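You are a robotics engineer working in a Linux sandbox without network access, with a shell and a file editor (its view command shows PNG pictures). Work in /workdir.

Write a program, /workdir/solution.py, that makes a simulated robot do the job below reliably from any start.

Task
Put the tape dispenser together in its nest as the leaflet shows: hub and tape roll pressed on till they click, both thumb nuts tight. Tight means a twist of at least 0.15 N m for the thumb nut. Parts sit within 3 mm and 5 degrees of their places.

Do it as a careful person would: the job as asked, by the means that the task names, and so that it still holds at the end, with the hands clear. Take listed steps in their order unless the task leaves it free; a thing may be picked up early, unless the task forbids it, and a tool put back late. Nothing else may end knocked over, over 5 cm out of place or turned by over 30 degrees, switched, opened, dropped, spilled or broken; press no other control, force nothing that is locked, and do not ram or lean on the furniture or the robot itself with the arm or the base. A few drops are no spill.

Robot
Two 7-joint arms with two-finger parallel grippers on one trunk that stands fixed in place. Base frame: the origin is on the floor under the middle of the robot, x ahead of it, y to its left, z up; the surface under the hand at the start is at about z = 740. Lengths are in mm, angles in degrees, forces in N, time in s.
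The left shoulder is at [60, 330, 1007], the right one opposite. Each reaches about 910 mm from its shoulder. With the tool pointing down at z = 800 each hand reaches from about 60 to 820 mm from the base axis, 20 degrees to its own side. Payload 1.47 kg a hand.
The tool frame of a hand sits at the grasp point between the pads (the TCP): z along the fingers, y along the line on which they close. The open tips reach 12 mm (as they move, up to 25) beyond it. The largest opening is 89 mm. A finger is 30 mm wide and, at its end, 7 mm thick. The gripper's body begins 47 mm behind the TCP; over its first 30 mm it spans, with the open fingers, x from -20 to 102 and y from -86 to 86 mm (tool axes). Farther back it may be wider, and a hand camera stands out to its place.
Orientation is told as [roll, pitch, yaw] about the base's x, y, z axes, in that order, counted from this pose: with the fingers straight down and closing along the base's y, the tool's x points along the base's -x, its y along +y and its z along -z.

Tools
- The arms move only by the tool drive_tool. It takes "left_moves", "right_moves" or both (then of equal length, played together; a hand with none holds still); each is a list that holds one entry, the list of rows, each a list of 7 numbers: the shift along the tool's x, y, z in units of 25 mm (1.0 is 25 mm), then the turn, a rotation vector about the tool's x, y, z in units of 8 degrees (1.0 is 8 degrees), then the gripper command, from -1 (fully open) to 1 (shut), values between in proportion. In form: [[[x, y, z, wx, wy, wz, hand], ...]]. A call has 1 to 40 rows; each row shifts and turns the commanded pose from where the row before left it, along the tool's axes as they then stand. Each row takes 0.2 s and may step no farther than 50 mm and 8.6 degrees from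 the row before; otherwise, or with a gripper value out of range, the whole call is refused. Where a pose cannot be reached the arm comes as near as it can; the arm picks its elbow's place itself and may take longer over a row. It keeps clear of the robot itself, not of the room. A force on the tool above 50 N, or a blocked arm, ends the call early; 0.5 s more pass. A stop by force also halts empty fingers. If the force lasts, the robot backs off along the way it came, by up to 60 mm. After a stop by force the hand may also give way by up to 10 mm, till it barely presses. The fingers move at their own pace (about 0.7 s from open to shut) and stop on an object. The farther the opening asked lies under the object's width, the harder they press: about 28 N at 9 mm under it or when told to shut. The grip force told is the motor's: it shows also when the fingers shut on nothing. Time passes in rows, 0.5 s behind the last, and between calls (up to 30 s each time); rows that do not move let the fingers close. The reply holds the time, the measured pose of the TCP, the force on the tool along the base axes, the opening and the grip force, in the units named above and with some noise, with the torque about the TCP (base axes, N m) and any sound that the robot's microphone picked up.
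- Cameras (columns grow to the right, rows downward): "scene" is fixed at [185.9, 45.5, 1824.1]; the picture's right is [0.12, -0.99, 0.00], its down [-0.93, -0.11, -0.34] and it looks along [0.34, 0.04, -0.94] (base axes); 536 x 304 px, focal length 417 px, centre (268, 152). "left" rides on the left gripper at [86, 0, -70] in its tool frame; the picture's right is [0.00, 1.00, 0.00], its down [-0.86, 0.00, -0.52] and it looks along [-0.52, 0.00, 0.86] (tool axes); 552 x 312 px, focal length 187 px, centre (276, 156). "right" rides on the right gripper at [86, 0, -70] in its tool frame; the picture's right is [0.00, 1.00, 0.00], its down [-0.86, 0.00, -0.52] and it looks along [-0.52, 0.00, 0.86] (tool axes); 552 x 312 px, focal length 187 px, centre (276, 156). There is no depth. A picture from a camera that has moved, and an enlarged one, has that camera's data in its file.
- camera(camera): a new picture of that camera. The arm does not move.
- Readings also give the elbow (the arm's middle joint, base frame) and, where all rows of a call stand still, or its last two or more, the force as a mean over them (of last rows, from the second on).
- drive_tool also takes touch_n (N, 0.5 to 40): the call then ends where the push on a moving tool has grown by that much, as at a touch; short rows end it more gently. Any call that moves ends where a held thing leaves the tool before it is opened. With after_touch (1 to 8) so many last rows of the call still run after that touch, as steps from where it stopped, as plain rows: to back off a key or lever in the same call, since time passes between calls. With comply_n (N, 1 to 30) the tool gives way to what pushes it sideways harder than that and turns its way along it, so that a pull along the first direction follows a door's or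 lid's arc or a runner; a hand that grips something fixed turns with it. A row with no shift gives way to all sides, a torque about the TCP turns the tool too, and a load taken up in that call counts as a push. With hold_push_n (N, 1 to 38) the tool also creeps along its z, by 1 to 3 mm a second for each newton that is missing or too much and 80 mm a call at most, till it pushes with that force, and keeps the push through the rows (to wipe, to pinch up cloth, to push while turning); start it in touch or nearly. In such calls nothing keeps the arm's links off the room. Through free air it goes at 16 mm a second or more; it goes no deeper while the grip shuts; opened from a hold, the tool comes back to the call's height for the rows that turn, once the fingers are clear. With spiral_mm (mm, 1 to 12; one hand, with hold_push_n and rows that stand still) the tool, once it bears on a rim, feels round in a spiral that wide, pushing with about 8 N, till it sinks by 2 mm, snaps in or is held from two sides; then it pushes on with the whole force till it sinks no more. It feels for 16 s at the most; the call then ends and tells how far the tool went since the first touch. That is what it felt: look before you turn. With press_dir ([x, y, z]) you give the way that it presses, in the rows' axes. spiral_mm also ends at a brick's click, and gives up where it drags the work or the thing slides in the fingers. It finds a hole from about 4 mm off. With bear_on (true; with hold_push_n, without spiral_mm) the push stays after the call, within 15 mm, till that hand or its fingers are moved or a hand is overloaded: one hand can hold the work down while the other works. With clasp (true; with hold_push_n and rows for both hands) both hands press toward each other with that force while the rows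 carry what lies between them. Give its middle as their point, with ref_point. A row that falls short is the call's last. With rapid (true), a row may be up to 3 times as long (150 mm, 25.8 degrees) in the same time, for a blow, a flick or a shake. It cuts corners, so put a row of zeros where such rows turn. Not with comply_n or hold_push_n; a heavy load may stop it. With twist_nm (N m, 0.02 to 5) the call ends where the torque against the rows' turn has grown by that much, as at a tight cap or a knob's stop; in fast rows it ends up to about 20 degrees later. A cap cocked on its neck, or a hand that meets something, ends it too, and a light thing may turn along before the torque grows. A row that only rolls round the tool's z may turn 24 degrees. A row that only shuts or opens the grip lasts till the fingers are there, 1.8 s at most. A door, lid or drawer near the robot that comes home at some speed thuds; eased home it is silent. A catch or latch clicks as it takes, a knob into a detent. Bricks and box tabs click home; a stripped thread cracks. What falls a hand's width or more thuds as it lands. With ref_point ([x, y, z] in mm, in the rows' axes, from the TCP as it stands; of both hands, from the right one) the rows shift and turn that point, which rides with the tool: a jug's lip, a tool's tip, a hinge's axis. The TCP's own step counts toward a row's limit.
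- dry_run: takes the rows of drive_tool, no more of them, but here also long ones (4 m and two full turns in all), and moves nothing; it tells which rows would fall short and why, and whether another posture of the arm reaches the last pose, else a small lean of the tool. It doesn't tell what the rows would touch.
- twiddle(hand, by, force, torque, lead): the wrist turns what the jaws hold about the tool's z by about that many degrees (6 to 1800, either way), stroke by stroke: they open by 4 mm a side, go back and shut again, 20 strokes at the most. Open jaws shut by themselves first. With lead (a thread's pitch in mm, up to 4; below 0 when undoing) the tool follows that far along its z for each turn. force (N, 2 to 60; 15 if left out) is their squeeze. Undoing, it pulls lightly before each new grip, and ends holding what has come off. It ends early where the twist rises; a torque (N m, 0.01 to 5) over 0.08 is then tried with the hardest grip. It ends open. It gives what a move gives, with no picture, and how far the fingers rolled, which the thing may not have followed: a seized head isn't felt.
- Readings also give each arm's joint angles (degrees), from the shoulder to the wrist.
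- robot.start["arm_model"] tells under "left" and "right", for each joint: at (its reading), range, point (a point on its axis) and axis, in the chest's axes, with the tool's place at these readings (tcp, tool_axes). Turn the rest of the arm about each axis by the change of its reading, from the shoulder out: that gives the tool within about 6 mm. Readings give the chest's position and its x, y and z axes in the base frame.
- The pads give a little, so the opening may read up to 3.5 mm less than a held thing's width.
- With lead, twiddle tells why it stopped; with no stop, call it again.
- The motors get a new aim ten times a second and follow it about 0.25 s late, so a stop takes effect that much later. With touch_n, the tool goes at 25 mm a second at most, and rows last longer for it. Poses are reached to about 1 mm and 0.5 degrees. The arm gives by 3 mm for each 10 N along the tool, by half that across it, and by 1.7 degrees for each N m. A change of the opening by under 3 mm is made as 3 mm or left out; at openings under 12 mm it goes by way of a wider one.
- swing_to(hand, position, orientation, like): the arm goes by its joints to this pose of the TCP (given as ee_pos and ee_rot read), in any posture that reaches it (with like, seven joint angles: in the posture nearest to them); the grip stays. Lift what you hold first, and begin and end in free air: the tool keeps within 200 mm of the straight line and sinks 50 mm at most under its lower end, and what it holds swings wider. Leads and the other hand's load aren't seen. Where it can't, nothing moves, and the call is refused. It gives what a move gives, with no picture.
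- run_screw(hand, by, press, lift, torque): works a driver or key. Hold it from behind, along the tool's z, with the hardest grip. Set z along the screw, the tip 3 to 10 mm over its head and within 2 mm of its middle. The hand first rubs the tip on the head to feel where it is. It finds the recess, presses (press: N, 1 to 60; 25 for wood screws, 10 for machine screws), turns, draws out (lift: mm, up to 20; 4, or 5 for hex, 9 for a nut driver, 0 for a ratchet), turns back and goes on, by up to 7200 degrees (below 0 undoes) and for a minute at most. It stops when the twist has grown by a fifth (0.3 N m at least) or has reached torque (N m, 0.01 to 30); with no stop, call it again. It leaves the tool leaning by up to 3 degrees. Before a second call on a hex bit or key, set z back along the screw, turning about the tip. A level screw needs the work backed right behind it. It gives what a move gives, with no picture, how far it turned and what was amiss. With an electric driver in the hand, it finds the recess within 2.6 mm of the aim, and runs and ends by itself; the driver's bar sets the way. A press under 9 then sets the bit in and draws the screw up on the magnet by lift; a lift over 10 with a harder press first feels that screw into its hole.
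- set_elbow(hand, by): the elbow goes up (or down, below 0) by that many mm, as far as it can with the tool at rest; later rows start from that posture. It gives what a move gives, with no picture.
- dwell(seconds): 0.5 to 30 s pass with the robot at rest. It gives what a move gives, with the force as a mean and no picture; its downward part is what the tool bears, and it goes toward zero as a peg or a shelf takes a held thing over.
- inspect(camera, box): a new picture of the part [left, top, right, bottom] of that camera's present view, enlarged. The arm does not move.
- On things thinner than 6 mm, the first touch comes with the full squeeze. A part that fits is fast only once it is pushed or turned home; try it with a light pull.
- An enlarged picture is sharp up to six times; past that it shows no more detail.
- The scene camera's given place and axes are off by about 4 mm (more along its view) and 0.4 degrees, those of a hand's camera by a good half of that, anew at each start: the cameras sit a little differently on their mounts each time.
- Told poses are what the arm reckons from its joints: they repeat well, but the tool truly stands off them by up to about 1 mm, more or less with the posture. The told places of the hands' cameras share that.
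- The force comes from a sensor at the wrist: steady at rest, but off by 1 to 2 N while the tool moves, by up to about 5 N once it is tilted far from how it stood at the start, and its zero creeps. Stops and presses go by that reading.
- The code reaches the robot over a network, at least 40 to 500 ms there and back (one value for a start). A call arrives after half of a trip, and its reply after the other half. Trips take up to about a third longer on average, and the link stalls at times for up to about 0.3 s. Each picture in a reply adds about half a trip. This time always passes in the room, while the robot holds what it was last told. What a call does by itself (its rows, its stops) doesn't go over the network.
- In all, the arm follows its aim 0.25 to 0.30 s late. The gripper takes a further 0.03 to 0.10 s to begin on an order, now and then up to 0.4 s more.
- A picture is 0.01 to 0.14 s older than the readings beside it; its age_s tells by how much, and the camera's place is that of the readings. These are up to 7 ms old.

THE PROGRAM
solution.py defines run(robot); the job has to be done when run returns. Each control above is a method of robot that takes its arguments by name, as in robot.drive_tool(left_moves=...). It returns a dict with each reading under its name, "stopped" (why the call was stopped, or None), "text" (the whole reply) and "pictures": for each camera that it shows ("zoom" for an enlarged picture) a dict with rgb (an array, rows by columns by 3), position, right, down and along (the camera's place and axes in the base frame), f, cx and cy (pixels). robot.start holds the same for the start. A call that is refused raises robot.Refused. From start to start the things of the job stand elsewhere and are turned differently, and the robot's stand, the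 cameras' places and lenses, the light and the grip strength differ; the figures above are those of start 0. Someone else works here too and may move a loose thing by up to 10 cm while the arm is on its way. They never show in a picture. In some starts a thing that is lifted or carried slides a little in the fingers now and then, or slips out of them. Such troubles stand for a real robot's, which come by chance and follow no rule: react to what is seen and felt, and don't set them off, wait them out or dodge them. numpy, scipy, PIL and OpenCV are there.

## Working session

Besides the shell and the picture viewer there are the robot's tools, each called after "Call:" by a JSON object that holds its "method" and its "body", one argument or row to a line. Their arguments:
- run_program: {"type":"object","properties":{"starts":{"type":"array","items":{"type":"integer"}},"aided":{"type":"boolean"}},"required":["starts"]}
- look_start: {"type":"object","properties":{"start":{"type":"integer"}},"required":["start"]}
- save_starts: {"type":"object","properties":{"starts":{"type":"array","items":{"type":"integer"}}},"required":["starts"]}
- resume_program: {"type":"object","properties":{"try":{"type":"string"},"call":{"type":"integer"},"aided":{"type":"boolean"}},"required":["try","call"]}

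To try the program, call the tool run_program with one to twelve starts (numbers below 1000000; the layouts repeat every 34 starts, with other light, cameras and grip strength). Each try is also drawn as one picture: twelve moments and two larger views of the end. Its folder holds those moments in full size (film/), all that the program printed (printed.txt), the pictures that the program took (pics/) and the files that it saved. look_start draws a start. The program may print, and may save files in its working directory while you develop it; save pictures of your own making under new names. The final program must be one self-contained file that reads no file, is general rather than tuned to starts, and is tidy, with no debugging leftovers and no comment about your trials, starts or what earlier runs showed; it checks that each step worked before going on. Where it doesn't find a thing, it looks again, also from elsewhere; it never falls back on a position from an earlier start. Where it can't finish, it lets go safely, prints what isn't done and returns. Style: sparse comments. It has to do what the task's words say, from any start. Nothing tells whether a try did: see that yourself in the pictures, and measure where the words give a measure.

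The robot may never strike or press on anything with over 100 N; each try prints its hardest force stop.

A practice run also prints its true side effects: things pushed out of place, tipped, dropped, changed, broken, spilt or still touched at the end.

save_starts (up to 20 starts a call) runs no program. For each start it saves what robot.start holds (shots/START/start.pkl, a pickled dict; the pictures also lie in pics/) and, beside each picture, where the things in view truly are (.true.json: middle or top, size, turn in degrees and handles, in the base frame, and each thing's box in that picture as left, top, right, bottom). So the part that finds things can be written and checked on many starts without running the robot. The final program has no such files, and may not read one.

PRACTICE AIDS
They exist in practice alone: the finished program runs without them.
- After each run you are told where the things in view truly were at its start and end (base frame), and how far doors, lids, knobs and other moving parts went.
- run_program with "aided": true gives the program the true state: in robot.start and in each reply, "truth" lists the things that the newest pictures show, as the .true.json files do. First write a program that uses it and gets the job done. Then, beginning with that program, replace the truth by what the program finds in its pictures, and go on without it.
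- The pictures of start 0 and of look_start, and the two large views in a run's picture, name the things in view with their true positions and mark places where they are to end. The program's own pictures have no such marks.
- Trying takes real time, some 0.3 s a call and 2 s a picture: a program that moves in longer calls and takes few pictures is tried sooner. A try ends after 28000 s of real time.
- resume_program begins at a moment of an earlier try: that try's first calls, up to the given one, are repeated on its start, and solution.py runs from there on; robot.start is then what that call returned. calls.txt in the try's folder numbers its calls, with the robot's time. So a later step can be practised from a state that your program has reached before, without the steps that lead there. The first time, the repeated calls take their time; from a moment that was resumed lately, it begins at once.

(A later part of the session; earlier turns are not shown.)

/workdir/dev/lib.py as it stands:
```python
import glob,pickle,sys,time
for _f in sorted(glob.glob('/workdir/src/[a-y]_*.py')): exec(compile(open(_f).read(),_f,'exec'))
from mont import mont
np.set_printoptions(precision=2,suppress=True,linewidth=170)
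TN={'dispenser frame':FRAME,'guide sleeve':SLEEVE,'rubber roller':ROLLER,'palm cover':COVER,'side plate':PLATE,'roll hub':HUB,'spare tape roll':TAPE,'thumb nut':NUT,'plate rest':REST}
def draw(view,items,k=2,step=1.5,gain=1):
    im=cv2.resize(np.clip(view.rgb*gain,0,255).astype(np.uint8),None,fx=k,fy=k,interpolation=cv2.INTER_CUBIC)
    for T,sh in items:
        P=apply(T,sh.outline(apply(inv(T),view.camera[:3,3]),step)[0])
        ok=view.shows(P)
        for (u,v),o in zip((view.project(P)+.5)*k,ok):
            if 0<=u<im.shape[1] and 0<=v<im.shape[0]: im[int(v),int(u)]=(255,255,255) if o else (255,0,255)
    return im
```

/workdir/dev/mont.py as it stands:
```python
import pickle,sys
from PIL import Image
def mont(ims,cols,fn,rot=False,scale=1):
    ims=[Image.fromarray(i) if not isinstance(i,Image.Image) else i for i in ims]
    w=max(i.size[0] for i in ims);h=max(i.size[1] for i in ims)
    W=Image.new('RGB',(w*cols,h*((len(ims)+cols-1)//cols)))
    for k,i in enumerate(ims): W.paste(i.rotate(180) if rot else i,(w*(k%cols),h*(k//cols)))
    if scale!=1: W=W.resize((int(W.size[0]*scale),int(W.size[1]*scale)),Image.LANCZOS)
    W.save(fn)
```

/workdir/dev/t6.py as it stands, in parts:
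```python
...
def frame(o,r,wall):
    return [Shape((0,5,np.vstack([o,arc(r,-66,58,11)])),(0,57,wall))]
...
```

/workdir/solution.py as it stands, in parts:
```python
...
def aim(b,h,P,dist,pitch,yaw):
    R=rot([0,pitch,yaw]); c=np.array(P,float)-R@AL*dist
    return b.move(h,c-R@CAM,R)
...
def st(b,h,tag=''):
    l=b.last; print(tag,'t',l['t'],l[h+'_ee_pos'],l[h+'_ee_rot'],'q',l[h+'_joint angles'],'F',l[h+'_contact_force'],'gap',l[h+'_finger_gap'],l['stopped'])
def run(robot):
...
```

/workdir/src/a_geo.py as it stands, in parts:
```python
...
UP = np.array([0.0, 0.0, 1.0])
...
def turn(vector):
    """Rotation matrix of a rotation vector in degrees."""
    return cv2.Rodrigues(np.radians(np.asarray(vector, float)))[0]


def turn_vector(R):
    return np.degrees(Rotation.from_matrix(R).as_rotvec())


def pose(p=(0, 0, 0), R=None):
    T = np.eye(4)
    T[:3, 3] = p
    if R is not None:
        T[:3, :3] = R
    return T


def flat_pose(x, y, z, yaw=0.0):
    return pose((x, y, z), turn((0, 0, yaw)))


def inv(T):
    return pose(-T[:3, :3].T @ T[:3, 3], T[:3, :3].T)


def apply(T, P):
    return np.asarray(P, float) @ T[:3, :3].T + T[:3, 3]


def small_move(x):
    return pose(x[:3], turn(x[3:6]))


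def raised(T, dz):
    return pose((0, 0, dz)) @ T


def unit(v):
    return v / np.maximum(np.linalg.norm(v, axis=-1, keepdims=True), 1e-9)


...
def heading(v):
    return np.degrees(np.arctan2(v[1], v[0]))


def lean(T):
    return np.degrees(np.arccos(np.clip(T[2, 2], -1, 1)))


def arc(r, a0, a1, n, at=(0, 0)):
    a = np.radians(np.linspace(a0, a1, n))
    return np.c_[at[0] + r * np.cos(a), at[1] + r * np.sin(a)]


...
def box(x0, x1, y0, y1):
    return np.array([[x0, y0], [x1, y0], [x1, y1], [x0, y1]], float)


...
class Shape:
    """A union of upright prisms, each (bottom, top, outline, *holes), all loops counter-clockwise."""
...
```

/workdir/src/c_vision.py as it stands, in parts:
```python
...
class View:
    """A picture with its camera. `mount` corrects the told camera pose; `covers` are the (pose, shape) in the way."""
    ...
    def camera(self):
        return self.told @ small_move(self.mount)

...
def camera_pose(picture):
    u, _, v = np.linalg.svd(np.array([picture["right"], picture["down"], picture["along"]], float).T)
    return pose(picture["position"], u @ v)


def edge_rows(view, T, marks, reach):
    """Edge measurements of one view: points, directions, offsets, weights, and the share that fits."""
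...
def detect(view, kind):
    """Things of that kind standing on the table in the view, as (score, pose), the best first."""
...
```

```bash
cd /workdir && cat > src/d_arm.py <<'E'


# ---------------------------------------------------------------- arms

OPEN = 89.0
FINGERS_DOWN = np.diag([-1.0, 1.0, -1.0])


class Trouble(Exception):
    """A step did not go as it should."""


def tip_reach(gap):
    """How far the fingertips stand beyond the TCP; they swing on 55 mm links."""
    return np.sqrt(55 ** 2 - (35.5 - (OPEN - gap) / 2) ** 2) - 30


def hand_boxes(gap):
    """The hand as boxes (x0, x1, y0, y1, z0, z1) in the tool frame, the fingers first."""
    tip, y = tip_reach(gap), gap / 2
    finger = [(-15, 15, y, y + 7.5, tip - 20, tip), (-15, 15, y, y + 12, tip - 45, tip - 20),
              (-19, 19, y, y + 42, -70, tip - 45)]
    mirrored = [(x0, x1, -y1, -y0, z0, z1) for x0, x1, y0, y1, z0, z1 in finger]
    return np.array(finger + mirrored + [(-20, 20, -86, 86, -80, -47), (0, 104, -48, 48, -125, -47),
                                         (-50, 50, -70, 70, -300, -77)], float)


def clearance(T, gap, points):
    """The least distance from the hand at pose T to any of the points."""
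    P = apply(inv(T), points)
    boxes = hand_boxes(gap)
    outside = np.maximum(np.maximum(boxes[:, None, ::2] - P, P - boxes[:, None, 1::2]), 0)
    return np.sqrt((outside ** 2).sum(2).min(initial=1e6))


def pointing_down(p, yaw, tilt=0.0):
    """A tool pose with the camera toward `yaw`; `tilt` swings the fingers toward the camera's side."""
    return pose(p, turn((0, 0, yaw + 180)) @ FINGERS_DOWN @ turn((0, tilt, 0)))


class Arm:
    def __init__(self, robot, side):
        self.robot, self.side, self.sign = robot, side, 1 if side == "left" else -1
        self.model = {key: np.array(robot.start["arm_model"][side][key], float)
                      for key in ("at", "point", "axis", "tcp", "tool_axes")}
        self.chest = pose(robot.start["chest position"], np.array(robot.start["chest axes"], float).T)
        self.shoulder = apply(self.chest, self.model["point"][0])
        self.read(robot.start)
        self.aim, self.asked_gap = self.tool, OPEN
        picture = robot.start["pictures"][side]
        self.eye = inv(self.tool) @ camera_pose(picture)
        self.f, self.picture_size = picture["f"], np.array(picture["rgb"].shape[1::-1])
        self.mount = np.zeros(6)
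        self.home = pointing_down((380, 450 * self.sign, TABLE_Z + 300), 0)

    def read(self, reply):
        def own(name):
            return np.array(reply[f"{self.side}_{name}"], float)
        R = Rotation.from_euler("xyz", own("ee_rot"), degrees=True).as_matrix() @ FINGERS_DOWN
        self.tool, self.gap, self.joints = pose(own("ee_pos"), R), float(own("finger_gap")), own("joint angles")
        self.force, self.torque = own("contact_force"), own("wrist_torque")
        self.text, self.stopped = reply.get("text", ""), reply.get("stopped")

    def outward(self, T):
        away = T[:3, 3] - self.shoulder
        return unit(away - T[:3, 2] * (away @ T[:3, 2]))

    def roll(self, T):
        """The last joint's angle at pose T, counter-clockwise from above."""
        return heading(self.outward(T) @ T[:3, :3])

    def reaches(self, T):
        wrist = T[:3, 3] - 247 * T[:3, 2] - 76 * self.outward(T) - self.shoulder
        return (np.linalg.norm(wrist) < 640 and np.hypot(*wrist[:2]) > 150 and abs(self.roll(T)) < 150
                and T[1, 3] * self.sign > -200)

    def posture(self, T):
        """Joint angles for pose T with the elbow straight up."""
        def miss(x):
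            tool = pose(self.model["tcp"], self.model["tool_axes"].T)
            changes = np.insert(x, 2, 0) - self.model["at"]
            for point, axis, change in reversed(list(zip(self.model["point"], self.model["axis"], changes))):
                tool = pose(point, turn(axis * change)) @ pose(-point) @ tool
            off = inv(T) @ self.chest @ tool
            return np.r_[off[:3, 3], 5 * turn_vector(off[:3, :3])]
        way = self.model["axis"][0][2]
        guess = [way * heading(T[:3, 3] - self.shoulder), 20, 100, 0, 60, -way * self.roll(T)]
        return np.insert(least_squares(miss, guess).x, 2, 0)

    def swing(self, T):
        angles = Rotation.from_matrix(T[:3, :3] @ FINGERS_DOWN).as_euler("xyz", degrees=True)
        self.read(self.robot.swing_to(hand=self.side, position=T[:3, 3].tolist(), orientation=angles.tolist(),
                                      like=self.posture(T).tolist()))
        self.aim = self.tool if self.stopped else T

    def play(self, poses, **options):
        """Drives through the poses, one a row. Tells whether they all ran."""
        for first in range(0, len(poses), 40):
            rows = []
            for T in poses[first:first + 40]:
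                step, self.aim = inv(self.aim) @ T, T
                rows.append(np.r_[step[:3, 3] / 25, turn_vector(step[:3, :3]) / 8, 1 - 2 * self.asked_gap / OPEN])
            self.read(self.robot.drive_tool(**{f"{self.side}_moves": [np.array(rows).tolist()]}, **options))
            if self.stopped:
                self.aim = self.tool
                return False
        return True

    def line(self, A, B, stride=48.0):
        """Poses from A to B that start and end gently and turn the way the wrist can."""
        yaw = self.roll(B) - self.roll(A) + heading(B[:3, 3] - self.shoulder) - heading(A[:3, 3] - self.shoulder)
        yaw += turn_vector(turn(-yaw * UP) @ B[:3, :3] @ A[:3, :3].T)[2]
        rest, shift = turn_vector(turn(-yaw * UP) @ B[:3, :3] @ A[:3, :3].T), B[:3, 3] - A[:3, 3]
        length = max(np.linalg.norm(shift) / stride, np.linalg.norm(yaw * UP + rest) / 8.4)
        steps = [0.25]
        while sum(steps) < length:
            steps.insert(len(steps) // 2, 0.55 if len(steps) < 3 else 1.0)
        return [pose(A[:3, 3] + t * shift, turn(t * yaw * UP) @ turn(t * rest) @ A[:3, :3])
                for t in np.cumsum(steps) / sum(steps)]

    def move(self, *goals, stride=48.0):
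        poses = [T for A, B in zip((self.aim,) + goals, goals) for T in self.line(A, B, stride)]
        if not self.play(poses + poses[-1:]):
            raise Trouble(f"the {self.side} arm was stopped: {self.stopped}")
        if np.linalg.norm(self.tool[:3, 3] - self.aim[:3, 3]) > 8:
            self.aim = self.tool
            raise Trouble(f"the {self.side} arm fell short")

    def settle(self, T):
        """Moves to T and takes out what the arm lags by."""
        self.move(T)
        for _ in range(2):
            lag = T[:3, 3] - self.tool[:3, 3]
            if np.linalg.norm(lag) < 0.4:
                break
            self.move(pose(0.8 * lag) @ self.aim)

    def feel(self, shift, force=4.0, stride=4.0):
        """Shifts the tool till it touches something. Tells whether it got all the way."""
        return self.play(self.line(self.aim, pose(shift) @ self.aim, stride), touch_n=force)

    def jaws(self, gap):
        self.asked_gap = float(np.clip(gap, 0, OPEN))
        self.play([self.aim])

    def look(self, at=None, covers=()):
        """A view from the hand's camera, enlarged on the points `at` if given."""
        if at is None:
            reply, name = self.robot.camera(camera=self.side), self.side
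        else:
            Q, size = apply(inv(self.tool @ self.eye @ small_move(self.mount)), at), self.picture_size
            pixels = np.clip(Q[:, :2] / np.maximum(Q[:, 2:], 1) * self.f + size / 2, 0, size)
            half = size / 2 * np.clip(((np.ptp(pixels, axis=0) + 20) / size).max(), 1 / 6, 1)
            middle = np.clip((pixels.min(0) + pixels.max(0)) / 2, half, size - half)
            window = np.round(np.r_[middle - half, middle + half]).astype(int).tolist()
            reply, name = self.robot.inspect(camera=self.side, box=window), "zoom"
        picture = reply["pictures"][name]
        self.tool = camera_pose(picture) @ inv(self.eye)
        fingers = Shape(*[(z0, z1 + 1, box(x0 - 1, x1 + 1, y0 - 0.5, y1 + 2))
                          for x0, x1, y0, y1, z0, z1 in hand_boxes(self.gap)[:7]])
        return View(picture, self.mount, [(self.tool, fingers), *covers])
E
cat > src/e_job.py <<'E'


# ---------------------------------------------------------------- the job

Grip = namedtuple("Grip", "point along width play")
Plan = namedtuple("Plan", "cost arm grip hold opening goal")


def wall_grip(angle):
    return Grip((*arc(54.0, angle, angle, 1, COVER_AXIS)[0], 41), angle + 90, 4.5, 9)


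# Where the fingertips take each part, the heading of the held faces, their distance and the room to let go.
GRIPS = {FRAME: [Grip((-75.6, 23.0, 35), 51, 5.8, 10)],
         HUB: [Grip((0, 0, 20), 0, 20, 8)],
         TAPE: [Grip((0, side * 42.5, 28), 0, 14, 10) for side in (1, -1)],
         SLEEVE: [Grip((0, 0, 32), 0, 13, 5)],
         ROLLER: [Grip((0, 0, 30), 0, 28, 6)],
         COVER: [wall_grip(angle) for angle in (90, 100, 75, 60, 45)],
         PLATE: [Grip((-3.5, 0, 5.5), 65, 10, 8), Grip((-3.5, 0, 5.5), 155, 28, 6)],
         NUT: [Grip((0, 0, 2.5), 0, 23, 6)]}
STEPS = [(FRAME, pose()), (HUB, pose((0, 0, 5))), (TAPE, pose((0, 0, 7))), (SLEEVE, pose((*PIN, 5))),
         (ROLLER, pose((*STUD_A, 5))), (COVER, pose((*np.negative(COVER_AXIS), 5))),
         (PLATE, pose((*np.subtract(STUD_A, PLATE_HOLES[0]), 57))), (NUT, pose((*STUD_A, 61))),
         (NUT, pose((*STUD_B, 61)))]
ENTRY = {FRAME: 6, HUB: 36, TAPE: 36, SLEEVE: 50, ROLLER: 68, COVER: 68, PLATE: 16, NUT: 12}
CARRY_Z = TABLE_Z + 12 + STUD_TOP + 15
TRAVEL_Z = CARRY_Z + 45


class Thing:
    def __init__(self, kind, seat=None):
        self.kind, self.seat, self.pose, self.fitted = kind, seat, None, False

    @property
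    def middle(self):
        return apply(self.pose, self.kind.middle)


class Job:
    def __init__(self, robot):
        self.robot = robot
        self.arms = [Arm(robot, "left"), Arm(robot, "right")]
        self.parts = [Thing(kind, seat) for kind, seat in STEPS]
        self.nest, self.frame = Thing(NEST), self.parts[0]
        self.things = [self.nest, Thing(REST), *self.parts]
        self.leaflet = np.zeros((0, 3))

    # ------------------------------------------------------------ getting about

    def travel(self, arm, T, level=TRAVEL_Z):
        """Goes to T over everything on the table, turning the hand well in front of the leaflet."""
        for other in self.arms:
            if other is not arm and T is not arm.home and not np.allclose(other.aim, other.home, atol=5):
                self.travel(other, other.home)
        ends = [raised(E, max(level - E[2, 3], 0)) for E in (arm.aim, T)]
        limit = self.leaflet[:, 0].min(initial=860) - 120
        turning = np.linalg.norm(turn_vector(T[:3, :3].T @ arm.aim[:3, :3])) > 20
        inner = [pose((min(limit - E[0, 3], 0) * turning, 0, 0)) @ E for E in ends]
        route = [arm.aim, ends[0], *inner, ends[1], T]
        arm.move(*[B for A, B in zip(route, route[1:-1]) if not np.allclose(A, B) and not np.allclose(B, T)], T)

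    def survey(self):
        views = []
        for arm in self.arms:
            for x, y in ((410, 300), (590, 300), (740, 300), (700 if arm.sign > 0 else 450, 0)):
                T = pointing_down((x, y * arm.sign, TABLE_Z + 390), 0, 15) @ pose(-arm.eye[:3, 3])
                self.travel(arm, T)
                views.append(arm.look(apply(T @ arm.eye, [(0, -72, 100), (0, 8, 100)])))
        for kind in KINDS:
            found = sorted([f for view in views for f in detect(view, kind)], key=lambda f: -f[0] * f[1] * f[2])
            for thing in self.things:
                if thing.kind is kind and found:
                    thing.pose = found[0][-1]
                    found = [f for f in found if np.linalg.norm(f[-1][:3, 3] - thing.pose[:3, 3]) > 18]

    def calibrate(self, arm):
        middle, views = self.nest.middle, []
        away = middle - arm.shoulder
        spot = middle - unit(away * (1, 1, 0)) * max(np.hypot(*away[:2]) - 650, 0)
        for roll, height in ((90, 250), (90, 150), (0, 150), (-90, 150), (-90, 250)):
            self.travel(arm, pointing_down((*spot[:2], TABLE_Z + height), heading(away) + roll))
            views.append(arm.look(apply(self.nest.pose, NEST.body.corners)))
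        self.nest.pose = calibrate(arm.mount, self.nest.pose, views)
        note("calibrated", arm.side, arm.mount, self.nest.pose, [edge_rows(v, self.nest.pose, NEST.marks, 1)[-1] for v in views])

    # ------------------------------------------------------------ planning

    def obstacles(self, without, near):
        points = np.vstack([self.leaflet] + [apply(t.pose, t.kind.body.points) for t in self.things
                                             if t is not without and t.pose is not None])
        distance = np.linalg.norm(points[:, :2] - near[:2], axis=1)
        return points[distance < 130 + 0.5 * (points[:, 2] - TABLE_Z)]

    @staticmethod
    def holds(kind):
        """Ways to hold a part, as (cost, grip, tool pose in the part's frame)."""
        for rank, grip in enumerate(GRIPS[kind]):
            for yaw in (0, 180) if kind.turns else (0,):
                for tilt in (0, 10, -10, 20, -20, 28, 36):
                    low = -15 * np.sin(np.radians(tilt))
                    T = pointing_down(grip.point, grip.along + yaw, tilt) @ pose((-low, 0, -tip_reach(grip.width)))
                    yield abs(tilt) / 4 + rank * bool(kind.turns), grip, raised(T, abs(low) * (1 - abs(low) / 15))

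    @staticmethod
    def spins(kind, T):
        return [T] if kind.turns else [T @ flat_pose(0, 0, 0, yaw) for yaw in range(0, 360, 15)]

    def rate(self, arm, T, lift, gap, points):
        """The cost of having the hand at T, or None where it can't be."""
        if not (arm.reaches(T) and arm.reaches(raised(T, lift))) or apply(T, (104, 0, -47))[2] < TABLE_Z + 25:
            return None
        room = clearance(T, gap, points)
        return (arm.roll(T) / 100) ** 2 + 20 / min(room, 10) if room > 0.5 else None

    def plan(self, thing, goals):
        kind, best = thing.kind, None
        here = self.obstacles(thing, thing.middle)
        there = [self.obstacles(thing, goal[:3, 3]) for goal in goals]
        for cost, grip, hold in sorted(self.holds(kind), key=lambda h: h[0]):
            for arm in self.arms:
                if best and best[0].cost < cost + 4:
                    continue
                picks = [(c + extra, T, grip.width + spare) for T in self.spins(kind, thing.pose)
                         for extra, spare in ((0, 18), (2, 7))
                         if (c := self.rate(arm, T @ hold, CARRY_Z - T[2, 3], grip.width + spare, here))]
                puts = picks and [(c, T) for goal, points in zip(goals, there) for T in self.spins(kind, goal)
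                                  if (c := self.rate(arm, T @ hold, CARRY_Z - T[2, 3], grip.width + grip.play, points))]
                if puts:
                    (first, start, opening), (second, goal) = (min(x, key=lambda o: o[0]) for x in (picks, puts))
                    if not best or cost + first + second < best[0].cost:
                        best = Plan(cost + first + second, arm, grip, hold, opening, goal), start
        if best:
            thing.pose = best[1]
            return best[0]

    # ------------------------------------------------------------ handling

    def pick(self, thing, plan):
        arm, kind = plan.arm, thing.kind
        grasp = thing.pose @ plan.hold
        at = apply(thing.pose, kind.body.corners)
        top = self.obstacles(None, thing.middle)
        top = top[(np.linalg.norm(top[:, :2] - grasp[:2, 3], axis=1) < 125) & (top[:, 2] < CARRY_Z), 2].max()
        over = raised(grasp, top + 35 - grasp[2, 3])
        aside = pose(-60 * unit(grasp[:3, 0] * (1, 1, 0))) @ over
        views = []
        for T in [aside] * bool(arm.reaches(aside)) + [over]:
            if views:
                arm.move(T)
            else:
                self.travel(arm, T)
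            views.append(arm.look(at))
        tilt = 15 if kind is PLATE else 0
        T, shares = fit(kind.marks, thing.pose, views, (9, 9, 8 if tilt else 1.5, tilt, tilt, 9 if kind.turns else 0))
        note("seen", kind.name, T, shares, views=views, items=[(T, kind)])
        thing.pose = T
        grasp = thing.pose @ plan.hold
        way = thing.pose[:3, 2] * (kind.height - plan.grip.point[2] + 8)
        arm.asked_gap = plan.opening
        arm.settle(pose(way) @ grasp)
        if not arm.feel(-way):
            note("touched")
        note("before closing", inv(grasp) @ arm.tool)
        arm.jaws(0)
        held = inv(arm.tool) @ thing.pose
        note("closed", arm.gap, inv(grasp) @ arm.tool)
        arm.move(raised(arm.aim, 15), stride=10)
        arm.move(raised(arm.aim, CARRY_Z - thing.pose[2, 3] - 15))
        return self.in_hand(arm, thing, held)

    def in_hand(self, arm, thing, held):
        kind = thing.kind
        view = arm.look(apply(arm.tool @ held, kind.body.corners))
        T, shares = fit(kind.marks, arm.tool @ held, [view], (0.5, 1, 0.5, 0.5, 0.5, 1), 3, arm.tool @ pose((0, 0, 15)))
        note("in hand", inv(arm.tool) @ T @ inv(held), shares, arm.gap, views=[view], items=[(T, kind)], held=held, tool=arm.tool)
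        return inv(arm.tool) @ T if kind.colour != "grey" else held

    def put(self, thing, plan, held):
        arm, kind = plan.arm, thing.kind
        drop = 10 if kind is COVER else 0
        goal = raised(plan.goal, -drop)
        self.travel(arm, raised(goal, CARRY_Z - goal[2, 3]) @ inv(held), 0)
        arm.settle(raised(goal, ENTRY[kind] + 5) @ inv(held))
        self.in_hand(arm, thing, held)
        covers = [(t.pose, t.kind.body) for t in self.parts[1:] if t.fitted] + [(arm.tool @ held, kind.body)]
        view = arm.look(apply(self.nest.pose, NEST.body.corners), covers)
        T, shares = fit(NEST.marks, self.nest.pose, [view], (1, 1, 1, 0.1, 0.1, 0.2), 2)
        note("nest", inv(self.nest.pose) @ T, shares)
        items = [(T, NEST)]
        if self.frame.fitted:
            T, shares = fit(FRAME.marks, self.frame.pose, [view], (1, 1, 1, 0.1, 0.1, 0.2), 2)
            note("frame", inv(self.frame.pose) @ T, shares)
            items.append((T, FRAME))
        note("hover", views=[view], items=items)
        free = arm.feel(-UP * (ENTRY[kind] + 5 - drop + (0 if drop else 2)), stride=2.5)
        note("down", free, inv(goal) @ arm.tool @ held, arm.force)
        short = (arm.tool @ held)[2, 3] - goal[2, 3]
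        if kind in (HUB, TAPE) or (kind is not NUT and short > drop + 3):
            options = {"spiral_mm": 3} if short > ENTRY[kind] - 3 else {}
            arm.play([arm.aim] * 10, hold_push_n=10, press_dir=(-arm.tool[2, :3]).tolist(), **options)
            arm.aim = arm.tool
            note("pushed", inv(goal) @ arm.tool @ held, arm.force)
        arm.jaws(plan.grip.width + plan.grip.play)
        if kind is NUT:
            for _ in range(4):
                arm.read(self.robot.twiddle(hand=arm.side, by=1800, lead=1.0, torque=0.2))
                arm.aim = arm.tool
                note("twiddled", inv(goal) @ arm.tool @ held, arm.force)
                if (arm.tool @ held)[2, 3] - goal[2, 3] < 0.5:
                    break
        arm.move(raised(arm.aim, 45), stride=20)
        if kind in (HUB, TAPE):
            gap = 0 if kind is HUB else 80
            arm.asked_gap = gap
            arm.move(pointing_down(goal[:3, 3] + UP * (kind.height + tip_reach(gap) + 30), heading(arm.tool[:, 0])))
            arm.feel(-UP * 35)
            note("top", arm.tool[2, 3] - tip_reach(gap) - kind.height - goal[2, 3])
            arm.play([arm.aim] * 12, hold_push_n=38)
            note("pressed", arm.tool[2, 3] - tip_reach(gap) - kind.height - goal[2, 3], arm.force)
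            arm.swing(arm.tool) if False else None
            before = arm.aim
            arm.play(arm.line(arm.aim, raised(arm.aim, 60), 20))
            note("after press", arm.tool[:3, 3] - arm.aim[:3, 3])
            arm.aim = arm.tool
        arm.asked_gap = OPEN
        arm.move(raised(arm.aim, TRAVEL_Z - arm.aim[2, 3]))
        arm.swing(arm.aim)
        thing.pose, thing.fitted = goal, True
        view = arm.look(apply(goal, kind.body.corners), covers[:-1])
        T, shares = fit(kind.marks, goal, [view], (1, 1, 1, 0.1, 0.1, 2 if kind.turns else 0), 3)
        note("placed", inv(goal) @ T, shares, views=[view], items=[(T, kind)])
        if kind is FRAME:
            thing.pose = flat_pose(*T[:2, 3], goal[2, 3], heading(T[:, 0]))

    def do(self):
        for arm in self.arms:
            y = arm.sign * np.clip(arm.sign * arm.tool[1, 3], 300, 450)
            arm.move(pose((400, y, TABLE_Z + 320), arm.tool[:3, :3]))
        for arm in self.arms:
            arm.swing(arm.home)
        self.survey()
        for arm in self.arms[::-1]:
            self.calibrate(arm)
        for thing in self.parts:
            base = self.frame.pose if self.frame.fitted else self.nest.pose @ FRAME_IN_NEST
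            plan = self.plan(thing, [raised(base @ thing.seat, 10 if thing.kind is COVER else 0)])
            note("plan", thing.kind.name, plan.cost, plan.arm.side, plan.grip, lean(plan.hold), plan.opening)
            self.put(thing, plan, self.pick(thing, plan))
        for arm in self.arms:
            self.travel(arm, arm.home)


def run(robot):
    Job(robot).do()
E
sed -i '1i from collections import namedtuple' src/a_geo.py
cat > src/z_dev.py <<'E'


import pickle as _pk, traceback as _tb, time as _time
_LOG, _NOTES, _TRUTH = [], [], {}
def _fmt(x):
    if isinstance(x, np.ndarray) and x.shape == (4, 4):
        return '<%.1f %.1f %.1f|%.1f %.1f %.1f>' % (*x[:3, 3], *Rotation.from_matrix(x[:3, :3]).as_euler('xyz', degrees=True))
    if isinstance(x, (np.ndarray, list, tuple)): return '[' + ' '.join(_fmt(y) for y in x) + ']'
    if isinstance(x, (float, np.floating)): return '%.2f' % x
    return str(x)
_init = View.__init__
def _init2(self, picture, *a, **k):
    _init(self, picture, *a, **k); self.picture = picture
View.__init__ = _init2
def note(*a, views=None, items=(), **k):
    _LOG.append('# ' + ' '.join(_fmt(x) for x in a) + (' @%d' % len(_NOTES) if views else ''))
    if views:
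        _NOTES.append(dict(tag=a[0], views=[(v.picture, v.mount.copy(), [(T, s.source) for T, s in v.covers]) for v in views],
                           items=[(T, kind.name) for T, kind in items], **k))
class _Spy:
    def __init__(s, r): s.r, s.start, s.Refused, s.n = r, r.start, r.Refused, 0
    def __getattr__(s, name):
        def call(**k):
            s.n += 1
            a = ' '.join('%s=%s' % (q, len(v[0]) if q.endswith('moves') else _fmt(v)) for q, v in k.items())
            try: r = getattr(s.r, name)(**k)
            except s.Refused as e:
                _LOG.append('%d %s %s REFUSED %s' % (s.n, name, a, e)); raise
            h = k.get('hand') or k.get('camera') or ('left' if 'left_moves' in k else 'right')
            keys = set(r)
            extra = [l for l in r['text'].splitlines() if l.split(':')[0] not in keys or 'sound' in l]
            extra = [l for l in extra if not l.startswith(('left joints allow', 'right joints allow'))]
            _LOG.append('%d %s %s -> t=%s %s | %s' % (s.n, name, a, r.get('t'), ' '.join(str(r.get(h + '_' + q)).replace(' ', '') for q in ('ee_pos', 'ee_rot', 'contact_force', 'wrist_torque', 'finger_gap', 'joint angles')) if name not in ('inspect', 'camera') else '', ' / '.join(extra) if name not in ('inspect', 'camera') else ''))
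            for t in r.get('truth') or []:
                key = (t['name'], tuple(t['centre']), t['tilt'], t['yaw'])
                if key not in _TRUTH:
                    _TRUTH[key] = 1; _LOG.append('  truth %s %s tilt %s yaw %s' % key)
            return r
        return call
_run = run
def run(robot):
    t0 = _time.process_time()
    try: _run(_Spy(robot))
    except Exception:
        _LOG.append(_tb.format_exc()); print(_LOG[-1][-500:])
    _LOG.append('# cpu %.0f' % (_time.process_time() - t0))
    open('log.txt', 'w').write('\n'.join(_LOG) + '\n'); _pk.dump(_NOTES, open('notes.pkl', 'wb'))
E
cat > build.sh <<'E'
#!/bin/sh
cd /workdir && cat src/[a-z]_*.py > solution.py && python -c "import solution"
E
chmod +x build.sh && ./build.sh && df -h /workdir | tail -1
```

```text
/dev/vda        252G  1.7G   80G   3% /
```

Call:
{"method": "run_program", "body": {
  "starts": [4],
  "aided": true
}}

```text
start 4: the program ran to its end; ended at 307 s after 195 calls; force stops 1, the hardest at 50 N; side effects: none; picture: runs/009_start4/film.png
truly, at the start (base frame, mm): dispenser frame middle [642.0, 376.0, 776.0], turned -178.0 degrees; guide sleeve middle [508.0, 119.0, 765.0], turned -9.0 degrees; rubber roller middle [459.0, 166.0, 765.0], turned 176.0 degrees; palm cover middle [587.0, 254.0, 765.0], turned -156.0 degrees; side plate middle [681.0, -420.0, 746.0], turned -120.0 degrees; roll hub middle [417.0, -13.0, 759.0], turned 27.0 degrees; spare tape roll middle [410.0, -265.0, 764.0], turned 159.0 degrees; thumb nut middle [616.0, -275.0, 746.0], turned -68.0 degrees; thumb nut middle [745.0, -355.0, 746.0], turned -29.0 degrees
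truly, at the end (base frame, mm): dispenser frame middle [594.0, 41.0, 788.0], turned -90.0 degrees; guide sleeve middle [546.0, 69.0, 783.0], turned 35.0 degrees; rubber roller middle [558.0, 93.0, 783.0], turned -155.0 degrees; palm cover middle [629.0, 14.0, 831.0], turned -90.0 degrees; side plate middle [681.0, -420.0, 746.0], turned -120.0 degrees; roll hub middle [346.0, 3.0, 759.0], turned 27.0 degrees; spare tape roll middle [595.0, 15.0, 782.0], turned -172.0 degrees; thumb nut middle [616.0, -275.0, 746.0], turned -68.0 degrees; thumb nut middle [745.0, -355.0, 746.0], turned -29.0 degrees; plate rest middle [710.0, -130.0, 747.0], turned -90.0 degrees; dispenser leaflet middle [887.0, -27.0, 873.0], turned -94.0 degrees
~~~^^^^^^^^^^^^^
  File "solution.py", line 847, in run
    Job(robot).do()
    ~~~~~~~~~~~~~^^
  File "solution.py", line 841, in do
    self.put(thing, plan, self.pick(thing, plan))
    ~~~~~~~~^^^^^^^^^^^^^^^^^^^^^^^^^^^^^^^^^^^^^
  File "solution.py", line 804, in put
    arm.move(raised(arm.aim, 45), stride=20)
    ~~~~~~~~^^^^^^^^^^^^^^^^^^^^^^^^^^^^^^^^
  File "solution.py", line 558, in move
    raise Trouble(f"the {self.side} arm fell short")
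<run_path>.Trouble: the left arm fell short
```

```bash
cd /workdir/runs/009_start4 && grep -v ' inspect ' log.txt | sed -n '38,200p' | grep -E '^#|truth|touch_n|hold_push|sound|stopped' | sed 's/drive_tool //; s/the force on the tool changed by as much.*got/TOUCH/' | cut -c1-420
```

```text
# plan frame 5.70 left [[-75.60 23.00 35] 51 5.80 10] 180.00 23.80
# seen frame <616.2 378.3 740.0|0.0 0.0 -177.9> [0.84 0.84] @0
50 left_moves=14 touch_n=4.00 -> t=85.4 [692.4,357.8,800.3] [0.0,0.1,52.9] [0.4,0.5,0.4] [-0.07,0.06,-0.01] 24.1 [-37.9,56.3,52.4,81.5,-46.5,65.2,-105.3] | 
# before closing <0.5 -0.0 -0.7|-0.0 0.1 0.2>
  truth dispenser frame (643.0, 375.0, 776.0) tilt 0 yaw -178.0
# closed 5.90 <0.6 -0.0 -0.7|-0.0 0.1 0.1>
  truth dispenser frame (642.0, 376.0, 791.0) tilt 0 yaw -178.0
  truth dispenser frame (643.0, 375.0, 877.0) tilt 0 yaw -178.0
  truth dispenser frame (643.0, 375.0, 876.0) tilt 0 yaw -178.0
# in hand <0.2 -0.7 -0.1|-0.0 -0.2 -0.3> [0.88] 5.90 @1
  truth dispenser frame (594.0, 42.0, 877.0) tilt 0 yaw -90.0
  truth dispenser frame (593.0, 41.0, 800.0) tilt 0 yaw -90.0
  truth dispenser frame (593.0, 41.0, 799.0) tilt 0 yaw -90.0
# in hand <0.0 0.2 0.1|0.3 0.0 0.2> [0.84] 5.90 @2
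# nest <-0.0 -0.2 -0.2|0.0 0.0 -0.0> [0.90]
# hover @3
61 left_moves=7 touch_n=4.00 -> t=100.9 [613.7,89.7,812.3] [-0.1,0.2,140.4] [0.0,0.3,0.7] [0.0,0.05,0.01] 5.9 [-9.9,44.3,42.7,92.2,-34.4,57.1,4.2] | 
  truth dispenser frame (593.0, 41.0, 789.0) tilt 0 yaw -90.0
# down False <-0.2 0.3 0.1|-0.1 0.1 -0.2> [0.00 0.30 0.70]
  truth dispenser frame (593.0, 41.0, 788.0) tilt 0 yaw -90.0
# placed <0.2 -0.5 -0.1|0.0 -0.0 -0.5> [0.83] @4
# plan hub 4.22 right [[0 0 20] 0 20 8] 180.00 38
  truth roll hub (346.0, 3.0, 759.0) tilt 0 yaw 27.0
# seen hub <420.0 -8.1 745.4|-0.0 -0.0 45.0> [0.01 0.02] @5
75 right_moves=9 touch_n=4.00 -> t=123.5 [420.3,-7.9,790.3] [0.0,0.3,-135.3] [0.1,0.0,0.0] [0.01,0.0,-0.01] 38.1 [29.7,18.8,12.1,125.6,-6.7,35.9,1.9] | 
# before closing <0.3 0.1 0.1|0.0 0.3 0.3>
# closed 0.00 <0.3 0.1 0.0|0.0 0.3 0.3>
# in hand <0.1 -1.1 0.0|0.2 -0.3 -0.0> [0.03] 0.00 @6
# in hand <-0.1 -1.4 0.0|0.2 -0.1 -0.1> [0.01] 0.00 @7
# nest <-0.0 -0.8 -0.1|0.0 -0.0 -0.2> [0.89]
# frame <0.1 -0.6 0.5|-0.0 -0.0 -0.1> [0.88]
# hover @8
86 right_moves=19 touch_n=4.00 -> t=138.6 [591.3,13.9,821.0] [0.1,0.5,-135.7] [-0.1,-0.2,0.6] [0.0,0.01,-0.02] 0.0 [25.8,40.5,9.4,84.4,-7.4,55.2,-7.1] | 
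  truth dispenser frame (594.0, 41.0, 788.0) tilt 0 yaw -90.0
# down False <0.3 -0.4 19.1|0.1 0.1 0.1> [-0.10 -0.20 0.60]
87 right_moves=10 hold_push_n=10 press_dir=[-0.01 -0.00 1.00] -> t=141.3 [591.6,14.2,820.9] [0.2,0.7,-135.7] [-2.8,-2.7,9.9] [-0.02,0.16,0.0] 0.0 [25.8,40.4,9.4,84.6,-7.4,54.9,-7.1] | 
# pushed <0.9 -0.5 19.0|-0.0 -0.1 0.1> [-2.80 -2.70 9.90]
  truth dispenser frame (593.0, 42.0, 788.0) tilt 0 yaw -90.0
91 right_moves=11 touch_n=4.00 -> t=148.6 [589.6,14.6,821.1] [0.0,0.2,-135.7] [0.1,0.1,0.5] [0.02,0.01,-0.01] 0.0 [25.8,40.5,9.5,84.3,-7.4,55.7,-7.0] | 
# top 1.93
92 right_moves=12 hold_push_n=38 -> t=150.2 [592.1,16.1,821.1] [0.0,0.1,-135.7] [0.5,0.1,0.4] [-0.01,0.05,-0.02] 0.0 [26.0,41.1,9.5,83.2,-7.5,56.2,-7.0] | 
# pressed 1.93 [0.50 0.10 0.40]
# after press [-0.50 -0.10 0.00]
# placed <0.6 0.3 -0.4|-0.0 0.0 0.0> [0.02] @9
# plan tape roll 20.43 right [[0 -42.50 28] 0 14 10] 152.00 32
# seen tape roll <409.7 -264.8 740.0|-0.0 -0.0 -0.0> [0.92] @10
102 right_moves=9 touch_n=4.00 -> t=165.5 [404.3,-307.9,796.8] [-0.1,27.9,179.8] [0.3,-0.4,-0.2] [0.02,0.0,0.04] 31.5 [-30.7,-6.2,35.0,175.0,-3.8,-17.8,9.1] | 
# before closing <-0.1 0.6 0.2|0.0 -0.1 0.2>
  truth spare tape roll (411.0, -266.0, 764.0) tilt 0 yaw 158.0
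# closed 15.00 <-0.3 0.7 0.1|-0.0 -0.1 0.1>
  truth spare tape roll (411.0, -266.0, 780.0) tilt 0 yaw 158.0
  truth spare tape roll (411.0, -266.0, 865.0) tilt 0 yaw 158.0
# in hand <0.2 0.8 0.4|-0.3 -0.0 0.7> [0.95] 15.00 @11
  truth spare tape roll (590.0, 14.0, 864.0) tilt 0 yaw -171.0
  truth spare tape roll (590.0, 14.0, 824.0) tilt 0 yaw -171.0
  truth spare tape roll (591.0, 15.0, 824.0) tilt 0 yaw -171.0
# in hand <-0.0 -0.1 -0.0|0.0 -0.0 0.0> [0.83] 15.00 @12
# nest <-0.2 -0.8 -0.3|-0.0 0.0 -0.2> [0.90]
# frame <-0.7 -0.5 -0.1|0.0 -0.0 -0.1> [0.74]
# hover @13
113 right_moves=19 touch_n=4.00 -> t=182.3 [605.8,-24.6,814.8] [0.3,27.9,-149.6] [-0.1,0.5,1.7] [-0.05,0.07,0.06] 15.0 [28.6,28.8,0.7,117.3,0.3,6.0,-1.5] | 
  truth spare tape roll (591.0, 15.0, 782.0) tilt 0 yaw -171.0
# down True <0.7 0.1 -1.3|-0.1 0.0 0.0> [-0.10 0.50 1.70]
114 right_moves=10 hold_push_n=10 press_dir=[-0.47 -0.00 0.88] -> t=185.1 [605.8,-24.7,814.8] [0.3,28.0,-149.7] [-1.4,-0.7,8.8] [-0.12,0.22,0.07] 15.0 [28.7,28.9,0.6,117.3,0.3,5.9,-1.5] | 
  truth dispenser frame (594.0, 41.0, 789.0) tilt 0 yaw -90.0
# pushed <0.8 0.0 -1.3|-0.1 -0.1 -0.1> [-1.40 -0.70 8.80]
  truth spare tape roll (591.0, 14.0, 782.0) tilt 0 yaw -171.0
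118 right_moves=11 touch_n=4.00 -> t=193.9 [589.9,14.5,821.5] [-0.1,-0.2,-149.8] [0.2,0.0,1.1] [-0.02,-0.04,-0.01] 80.5 [32.4,40.3,0.8,83.9,-0.5,56.0,3.1] | 
  truth spare tape roll (592.0, 15.0, 782.0) tilt 0 yaw -171.0
# top -0.84
119 right_moves=12 hold_push_n=38 -> t=197.1 [593.9,16.5,818.6] [-0.3,0.8,-149.8] [-9.2,-7.0,36.6] [-0.31,0.53,0.01] 85.8 [32.1,40.9,1.0,83.6,-0.4,54.8,2.9] | 
  truth spare tape roll (595.0, 18.0, 782.0) tilt 0 yaw -171.0
# pressed -3.74 [-9.20 -7.00 36.60]
  truth spare tape roll (592.0, 17.0, 782.0) tilt 0 yaw -171.0
# after press [0.00 0.00 0.00]
# placed <2.1 1.2 -1.1|-0.0 0.0 -0.0> [0.85] @14
# plan guide sleeve 10.62 right [[0 0 32] 0 13 5] 170.00 31
# seen guide sleeve <506.9 119.2 739.0|0.0 -0.0 0.0> [0.60 0.93] @15
131 right_moves=9 touch_n=4.00 -> t=213.5 [508.1,119.1,797.3] [0.1,-9.9,179.8] [-0.2,-0.1,0.3] [0.02,-0.02,-0.03] 30.8 [42.0,49.2,1.3,71.5,6.2,66.8,40.2] | 
# before closing <-0.4 0.1 1.0|-0.1 0.1 0.2>
# closed 12.90 <-0.4 0.1 1.0|-0.1 0.1 0.2>
  truth guide sleeve (508.0, 119.0, 781.0) tilt 0 yaw -9.0
  truth guide sleeve (508.0, 119.0, 866.0) tilt 0 yaw -9.0
  truth guide sleeve (508.0, 119.0, 867.0) tilt 0 yaw -9.0
# in hand <0.6 1.3 0.8|0.1 0.1 -0.0> [0.22] 12.90 @16
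  truth guide sleeve (546.0, 70.0, 866.0) tilt 0 yaw 35.0
  truth guide sleeve (546.0, 70.0, 838.0) tilt 0 yaw 35.0
  truth guide sleeve (546.0, 69.0, 838.0) tilt 0 yaw 35.0
# in hand <-0.5 -0.5 0.1|0.1 0.8 -0.1> [0.60] 12.90 @17
# nest <0.1 -0.7 0.1|0.0 -0.0 -0.2> [0.91]
# frame <0.8 -1.2 0.6|-0.0 0.0 0.0> [0.66]
# hover @18
142 right_moves=25 touch_n=4.00 -> t=226.7 [546.6,69.2,864.9] [0.1,-9.8,-136.0] [0.2,-0.2,-0.1] [0.02,0.03,-0.03] 12.9 [36.1,46.7,6.1,64.3,-5.2,79.1,-2.0] | 
  truth guide sleeve (546.0, 69.0, 832.0) tilt 0 yaw 35.0
# down False <-0.0 -0.8 49.7|-0.0 -0.1 -0.3> [0.20 -0.20 -0.10]
143 right_moves=10 hold_push_n=10 press_dir=[0.17 -0.00 0.99] spiral_mm=3 -> t=231.3 [546.0,69.5,815.5] [-0.2,-10.0,-135.4] [-0.3,-0.2,0.8] [0.07,0.01,-0.03] 12.9 [35.9,49.5,6.1,67.6,-5.5,73.1,-2.3] | 
  truth guide sleeve (546.0, 69.0, 783.0) tilt 1 yaw 35.0
  truth spare tape roll (592.0, 17.0, 782.0) tilt 0 yaw -172.0
# pushed <-0.4 0.1 0.3|0.3 0.1 0.2> [-0.30 -0.20 0.80]
```

View /workdir/runs/009_start4/film.png

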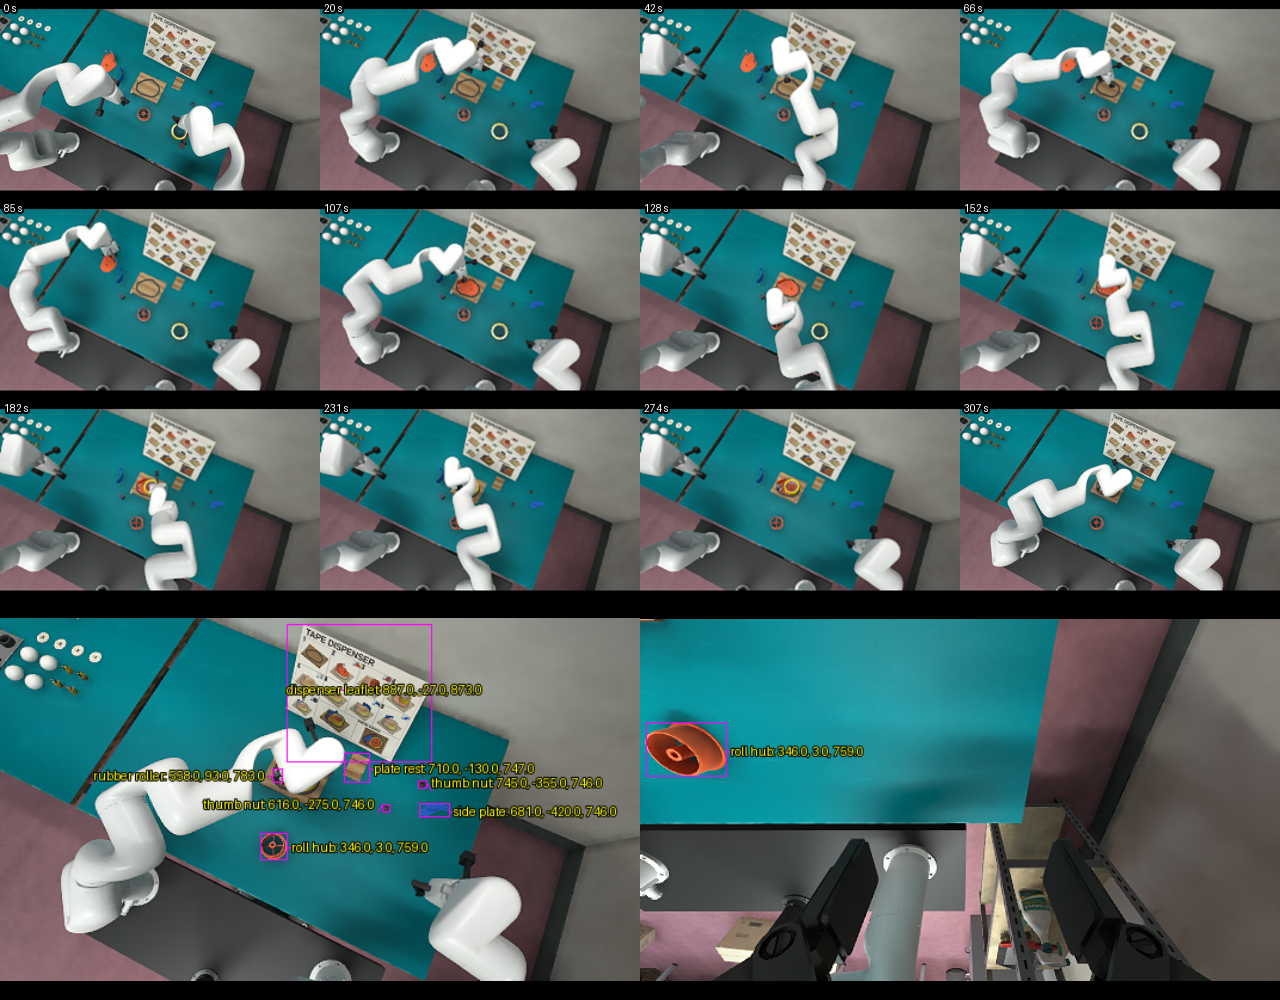

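```bash
cd /workdir/runs/009_start4 && grep calibrated log.txt; grep -v ' inspect ' log.txt | sed -n '201,300p' | grep -E '^#|touch_n|hold_push|cover|^19' | sed 's/drive_tool //' | cut -c1-220; sed -n '88,95p;143,144p' calls.txt | cut -c1-300
cat > /workdir/dev/show.py <<'E'
from lib import *
KN={k.name:k for k in KINDS}
def load(run):
    N=pickle.load(open(glob.glob(f'/workdir/runs/{run}*/notes.pkl')[0] if '_' not in run else f'/workdir/runs/{run}/notes.pkl','rb'))
    return N
def mk(v): return View(v[0],v[1],[(T,Shape(*s)) for T,s in v[2]])
if __name__=='__main__':
    N=load(sys.argv[1]); ims=[]
    for i in sys.argv[2].split(','):
        n=N[int(i)]
        for v in n['views']:
            v=mk(v); ims.append(draw(v,[(T,m[0]) for T,k in n['items'] for m in KN[k].marks],k=1,step=2,gain=float(sys.argv[3]) if len(sys.argv)>3 else 1))
    mont(ims,min(3,len(ims)),'/workdir/dev/a.png')
E
cd /workdir/dev; python show.py 009 0,1,2,3,4,10,11,15,16,17,20,21,22
```

```text
# calibrated right [-1.09 0.18 4.75 -0.26 0.16 0.11] <594.3 39.9 739.9|0.0 -0.0 -90.1> [0.96 0.98 0.96 0.95 0.96]
# calibrated left [-1.13 0.33 -0.15 -0.03 0.02 0.03] <595.1 40.0 739.9|0.0 -0.0 -89.9> [0.91 0.92 0.92 0.89 0.91]
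# placed <-1.6 -0.3 -0.4|0.0 -0.0 -0.0> [0.94] @19
# plan rubber roller 7.17 right [[0 0 30] 0 28 6] 180.00 46
# seen rubber roller <457.9 165.6 739.2|-0.0 0.0 45.0> [0.74 0.68] @20
156 right_moves=9 touch_n=4.00 -> t=248.1 [457.7,165.8,794.3] [-0.1,0.0,-135.1] [-0.1,0.0,-0.2] [0.0,-0.02,-0.01] 45.8 [48.2,43.3,4.1,83.6,-3.4,53.2,8.3] | 
# before closing <-0.0 -0.2 -0.3|0.1 0.0 0.1>
# closed 28.00 <0.1 -0.2 -0.3|0.1 0.0 0.1>
# in hand <-0.1 -0.8 -0.1|-0.2 -0.1 -0.0> [0.55] 28.00 @21
# in hand <-0.0 -0.9 -0.1|-0.3 -0.1 -0.0> [0.66] 28.00 @22
# nest <0.3 -1.0 -0.1|0.0 -0.0 -0.1> [0.99]
# frame <1.4 -0.3 1.1|0.0 0.0 0.1> [0.63]
# hover @23
166 right_moves=32 touch_n=4.00 -> t=261.7 [557.7,93.5,862.1] [0.0,0.0,-105.7] [0.2,-0.4,0.0] [0.02,0.05,-0.01] 28.0 [34.8,42.4,8.3,73.7,-6.2,64.3,-30.6] | 
# down False <0.6 -0.4 50.1|-0.1 0.0 -0.1> [0.20 -0.40 0.00]
167 right_moves=10 hold_push_n=10 press_dir=[-0.00 -0.00 1.00] -> t=264.4 [557.5,93.5,843.8] [0.0,0.1,-105.7] [-0.1,-0.1,0.1] [0.02,-0.02,-0.01] 28.0 [34.7,43.5,8.3,75.1,-6.4,61.8,-30.5] | 
# pushed <0.6 -0.2 31.8|-0.1 -0.1 -0.1> [-0.10 -0.10 0.10]
# placed <0.8 3.3 1.9|-0.1 -0.0 0.0> [0.12] @24
# plan palm cover 24.58 left [[38.18 0.18 41] 135 4.50 9] 160.00 22.50
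# seen palm cover <587.5 254.1 739.3|0.0 -0.0 -155.7> [0.90 0.90] @25
181 left_moves=6 touch_n=4.00 -> t=285.0 [549.7,239.5,808.4] [-0.1,20.1,159.2] [-0.5,-0.5,1.3] [0.09,0.01,0.02] 22.4 [20.7,12.8,-8.0,138.6,26.2,9.7,-32.7] | 
# before closing <0.2 -0.1 0.2|0.1 0.1 0.1>
  truth palm cover (587.0, 254.0, 766.0) tilt 3 yaw -157.0
# closed 4.50 <0.1 -0.1 0.1|0.1 0.1 0.1>
  truth palm cover (587.0, 254.0, 781.0) tilt 3 yaw -156.0
  truth palm cover (587.0, 255.0, 867.0) tilt 3 yaw -156.0
# in hand <0.5 0.4 0.0|1.7 -1.0 1.2> [0.84] 4.50 @26
  truth palm cover (629.0, 13.0, 867.0) tilt 1 yaw -91.0
  truth palm cover (629.0, 13.0, 858.0) tilt 1 yaw -91.0
  truth palm cover (629.0, 14.0, 856.0) tilt 1 yaw -91.0
  truth palm cover (628.0, 14.0, 856.0) tilt 1 yaw -91.0
# in hand <-0.3 0.3 -0.2|0.2 0.5 0.1> [0.80] 4.50 @27
# nest <0.1 -0.2 -0.1|-0.0 0.0 0.0> [0.86]
# frame <-0.4 -0.0 -0.1|0.0 0.0 -0.1> [0.72]
# hover @28
192 left_moves=27 touch_n=4.00 -> t=300.7 [625.3,-25.8,874.3] [2.2,21.3,-134.3] [-0.3,0.9,0.6] [-0.08,-0.01,-0.04] 4.5 [49.3,41.8,-15.8,77.3,-12.4,57.9,89.4] | 
  truth palm cover (629.0, 14.0, 831.0) tilt 1 yaw -91.0
# down False <-0.5 1.1 48.5|0.2 0.1 -0.0> [-0.30 0.90 0.60]
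193 left_moves=10 hold_push_n=10 press_dir=[-0.36 -0.04 0.93] -> t=303.4 [626.7,-27.4,874.0] [2.8,21.5,-134.0] [-0.9,1.0,9.5] [0.04,-0.02,0.04] 4.5 [49.4,41.9,-15.9,77.3,-12.5,57.3,89.7] | 
  truth palm cover (630.0, 13.0, 832.0) tilt 2 yaw -90.0
# pushed <1.4 3.1 48.0|0.8 -0.1 0.0> [-0.90 1.00 9.50]
194 left_moves=1 -> t=305.0 [626.5,-27.1,874.1] [2.6,21.5,-134.0] [0.2,0.4,-0.6] [-0.04,0.0,-0.02] 14.0 [49.5,41.9,-15.9,77.2,-12.5,57.5,89.8] | 
  truth palm cover (629.0, 14.0, 831.0) tilt 0 yaw -90.0
195 left_moves=5 -> t=306.7 [624.8,-25.8,909.8] [2.4,21.0,-134.1] [0.1,0.4,-0.4] [-0.04,0.0,-0.02] 14.0 [49.2,39.6,-15.7,75.0,-12.1,62.0,88.2] | 
88 143.1 s drive_tool
89 144.9 s drive_tool
90 146.2 s drive_tool
91 148.6 s drive_tool
92 150.2 s drive_tool
93 151.9 s drive_tool
94 153.1 s drive_tool
95 154.2 s swing_to
143 231.3 s drive_tool
144 232.4 s drive_tool
```

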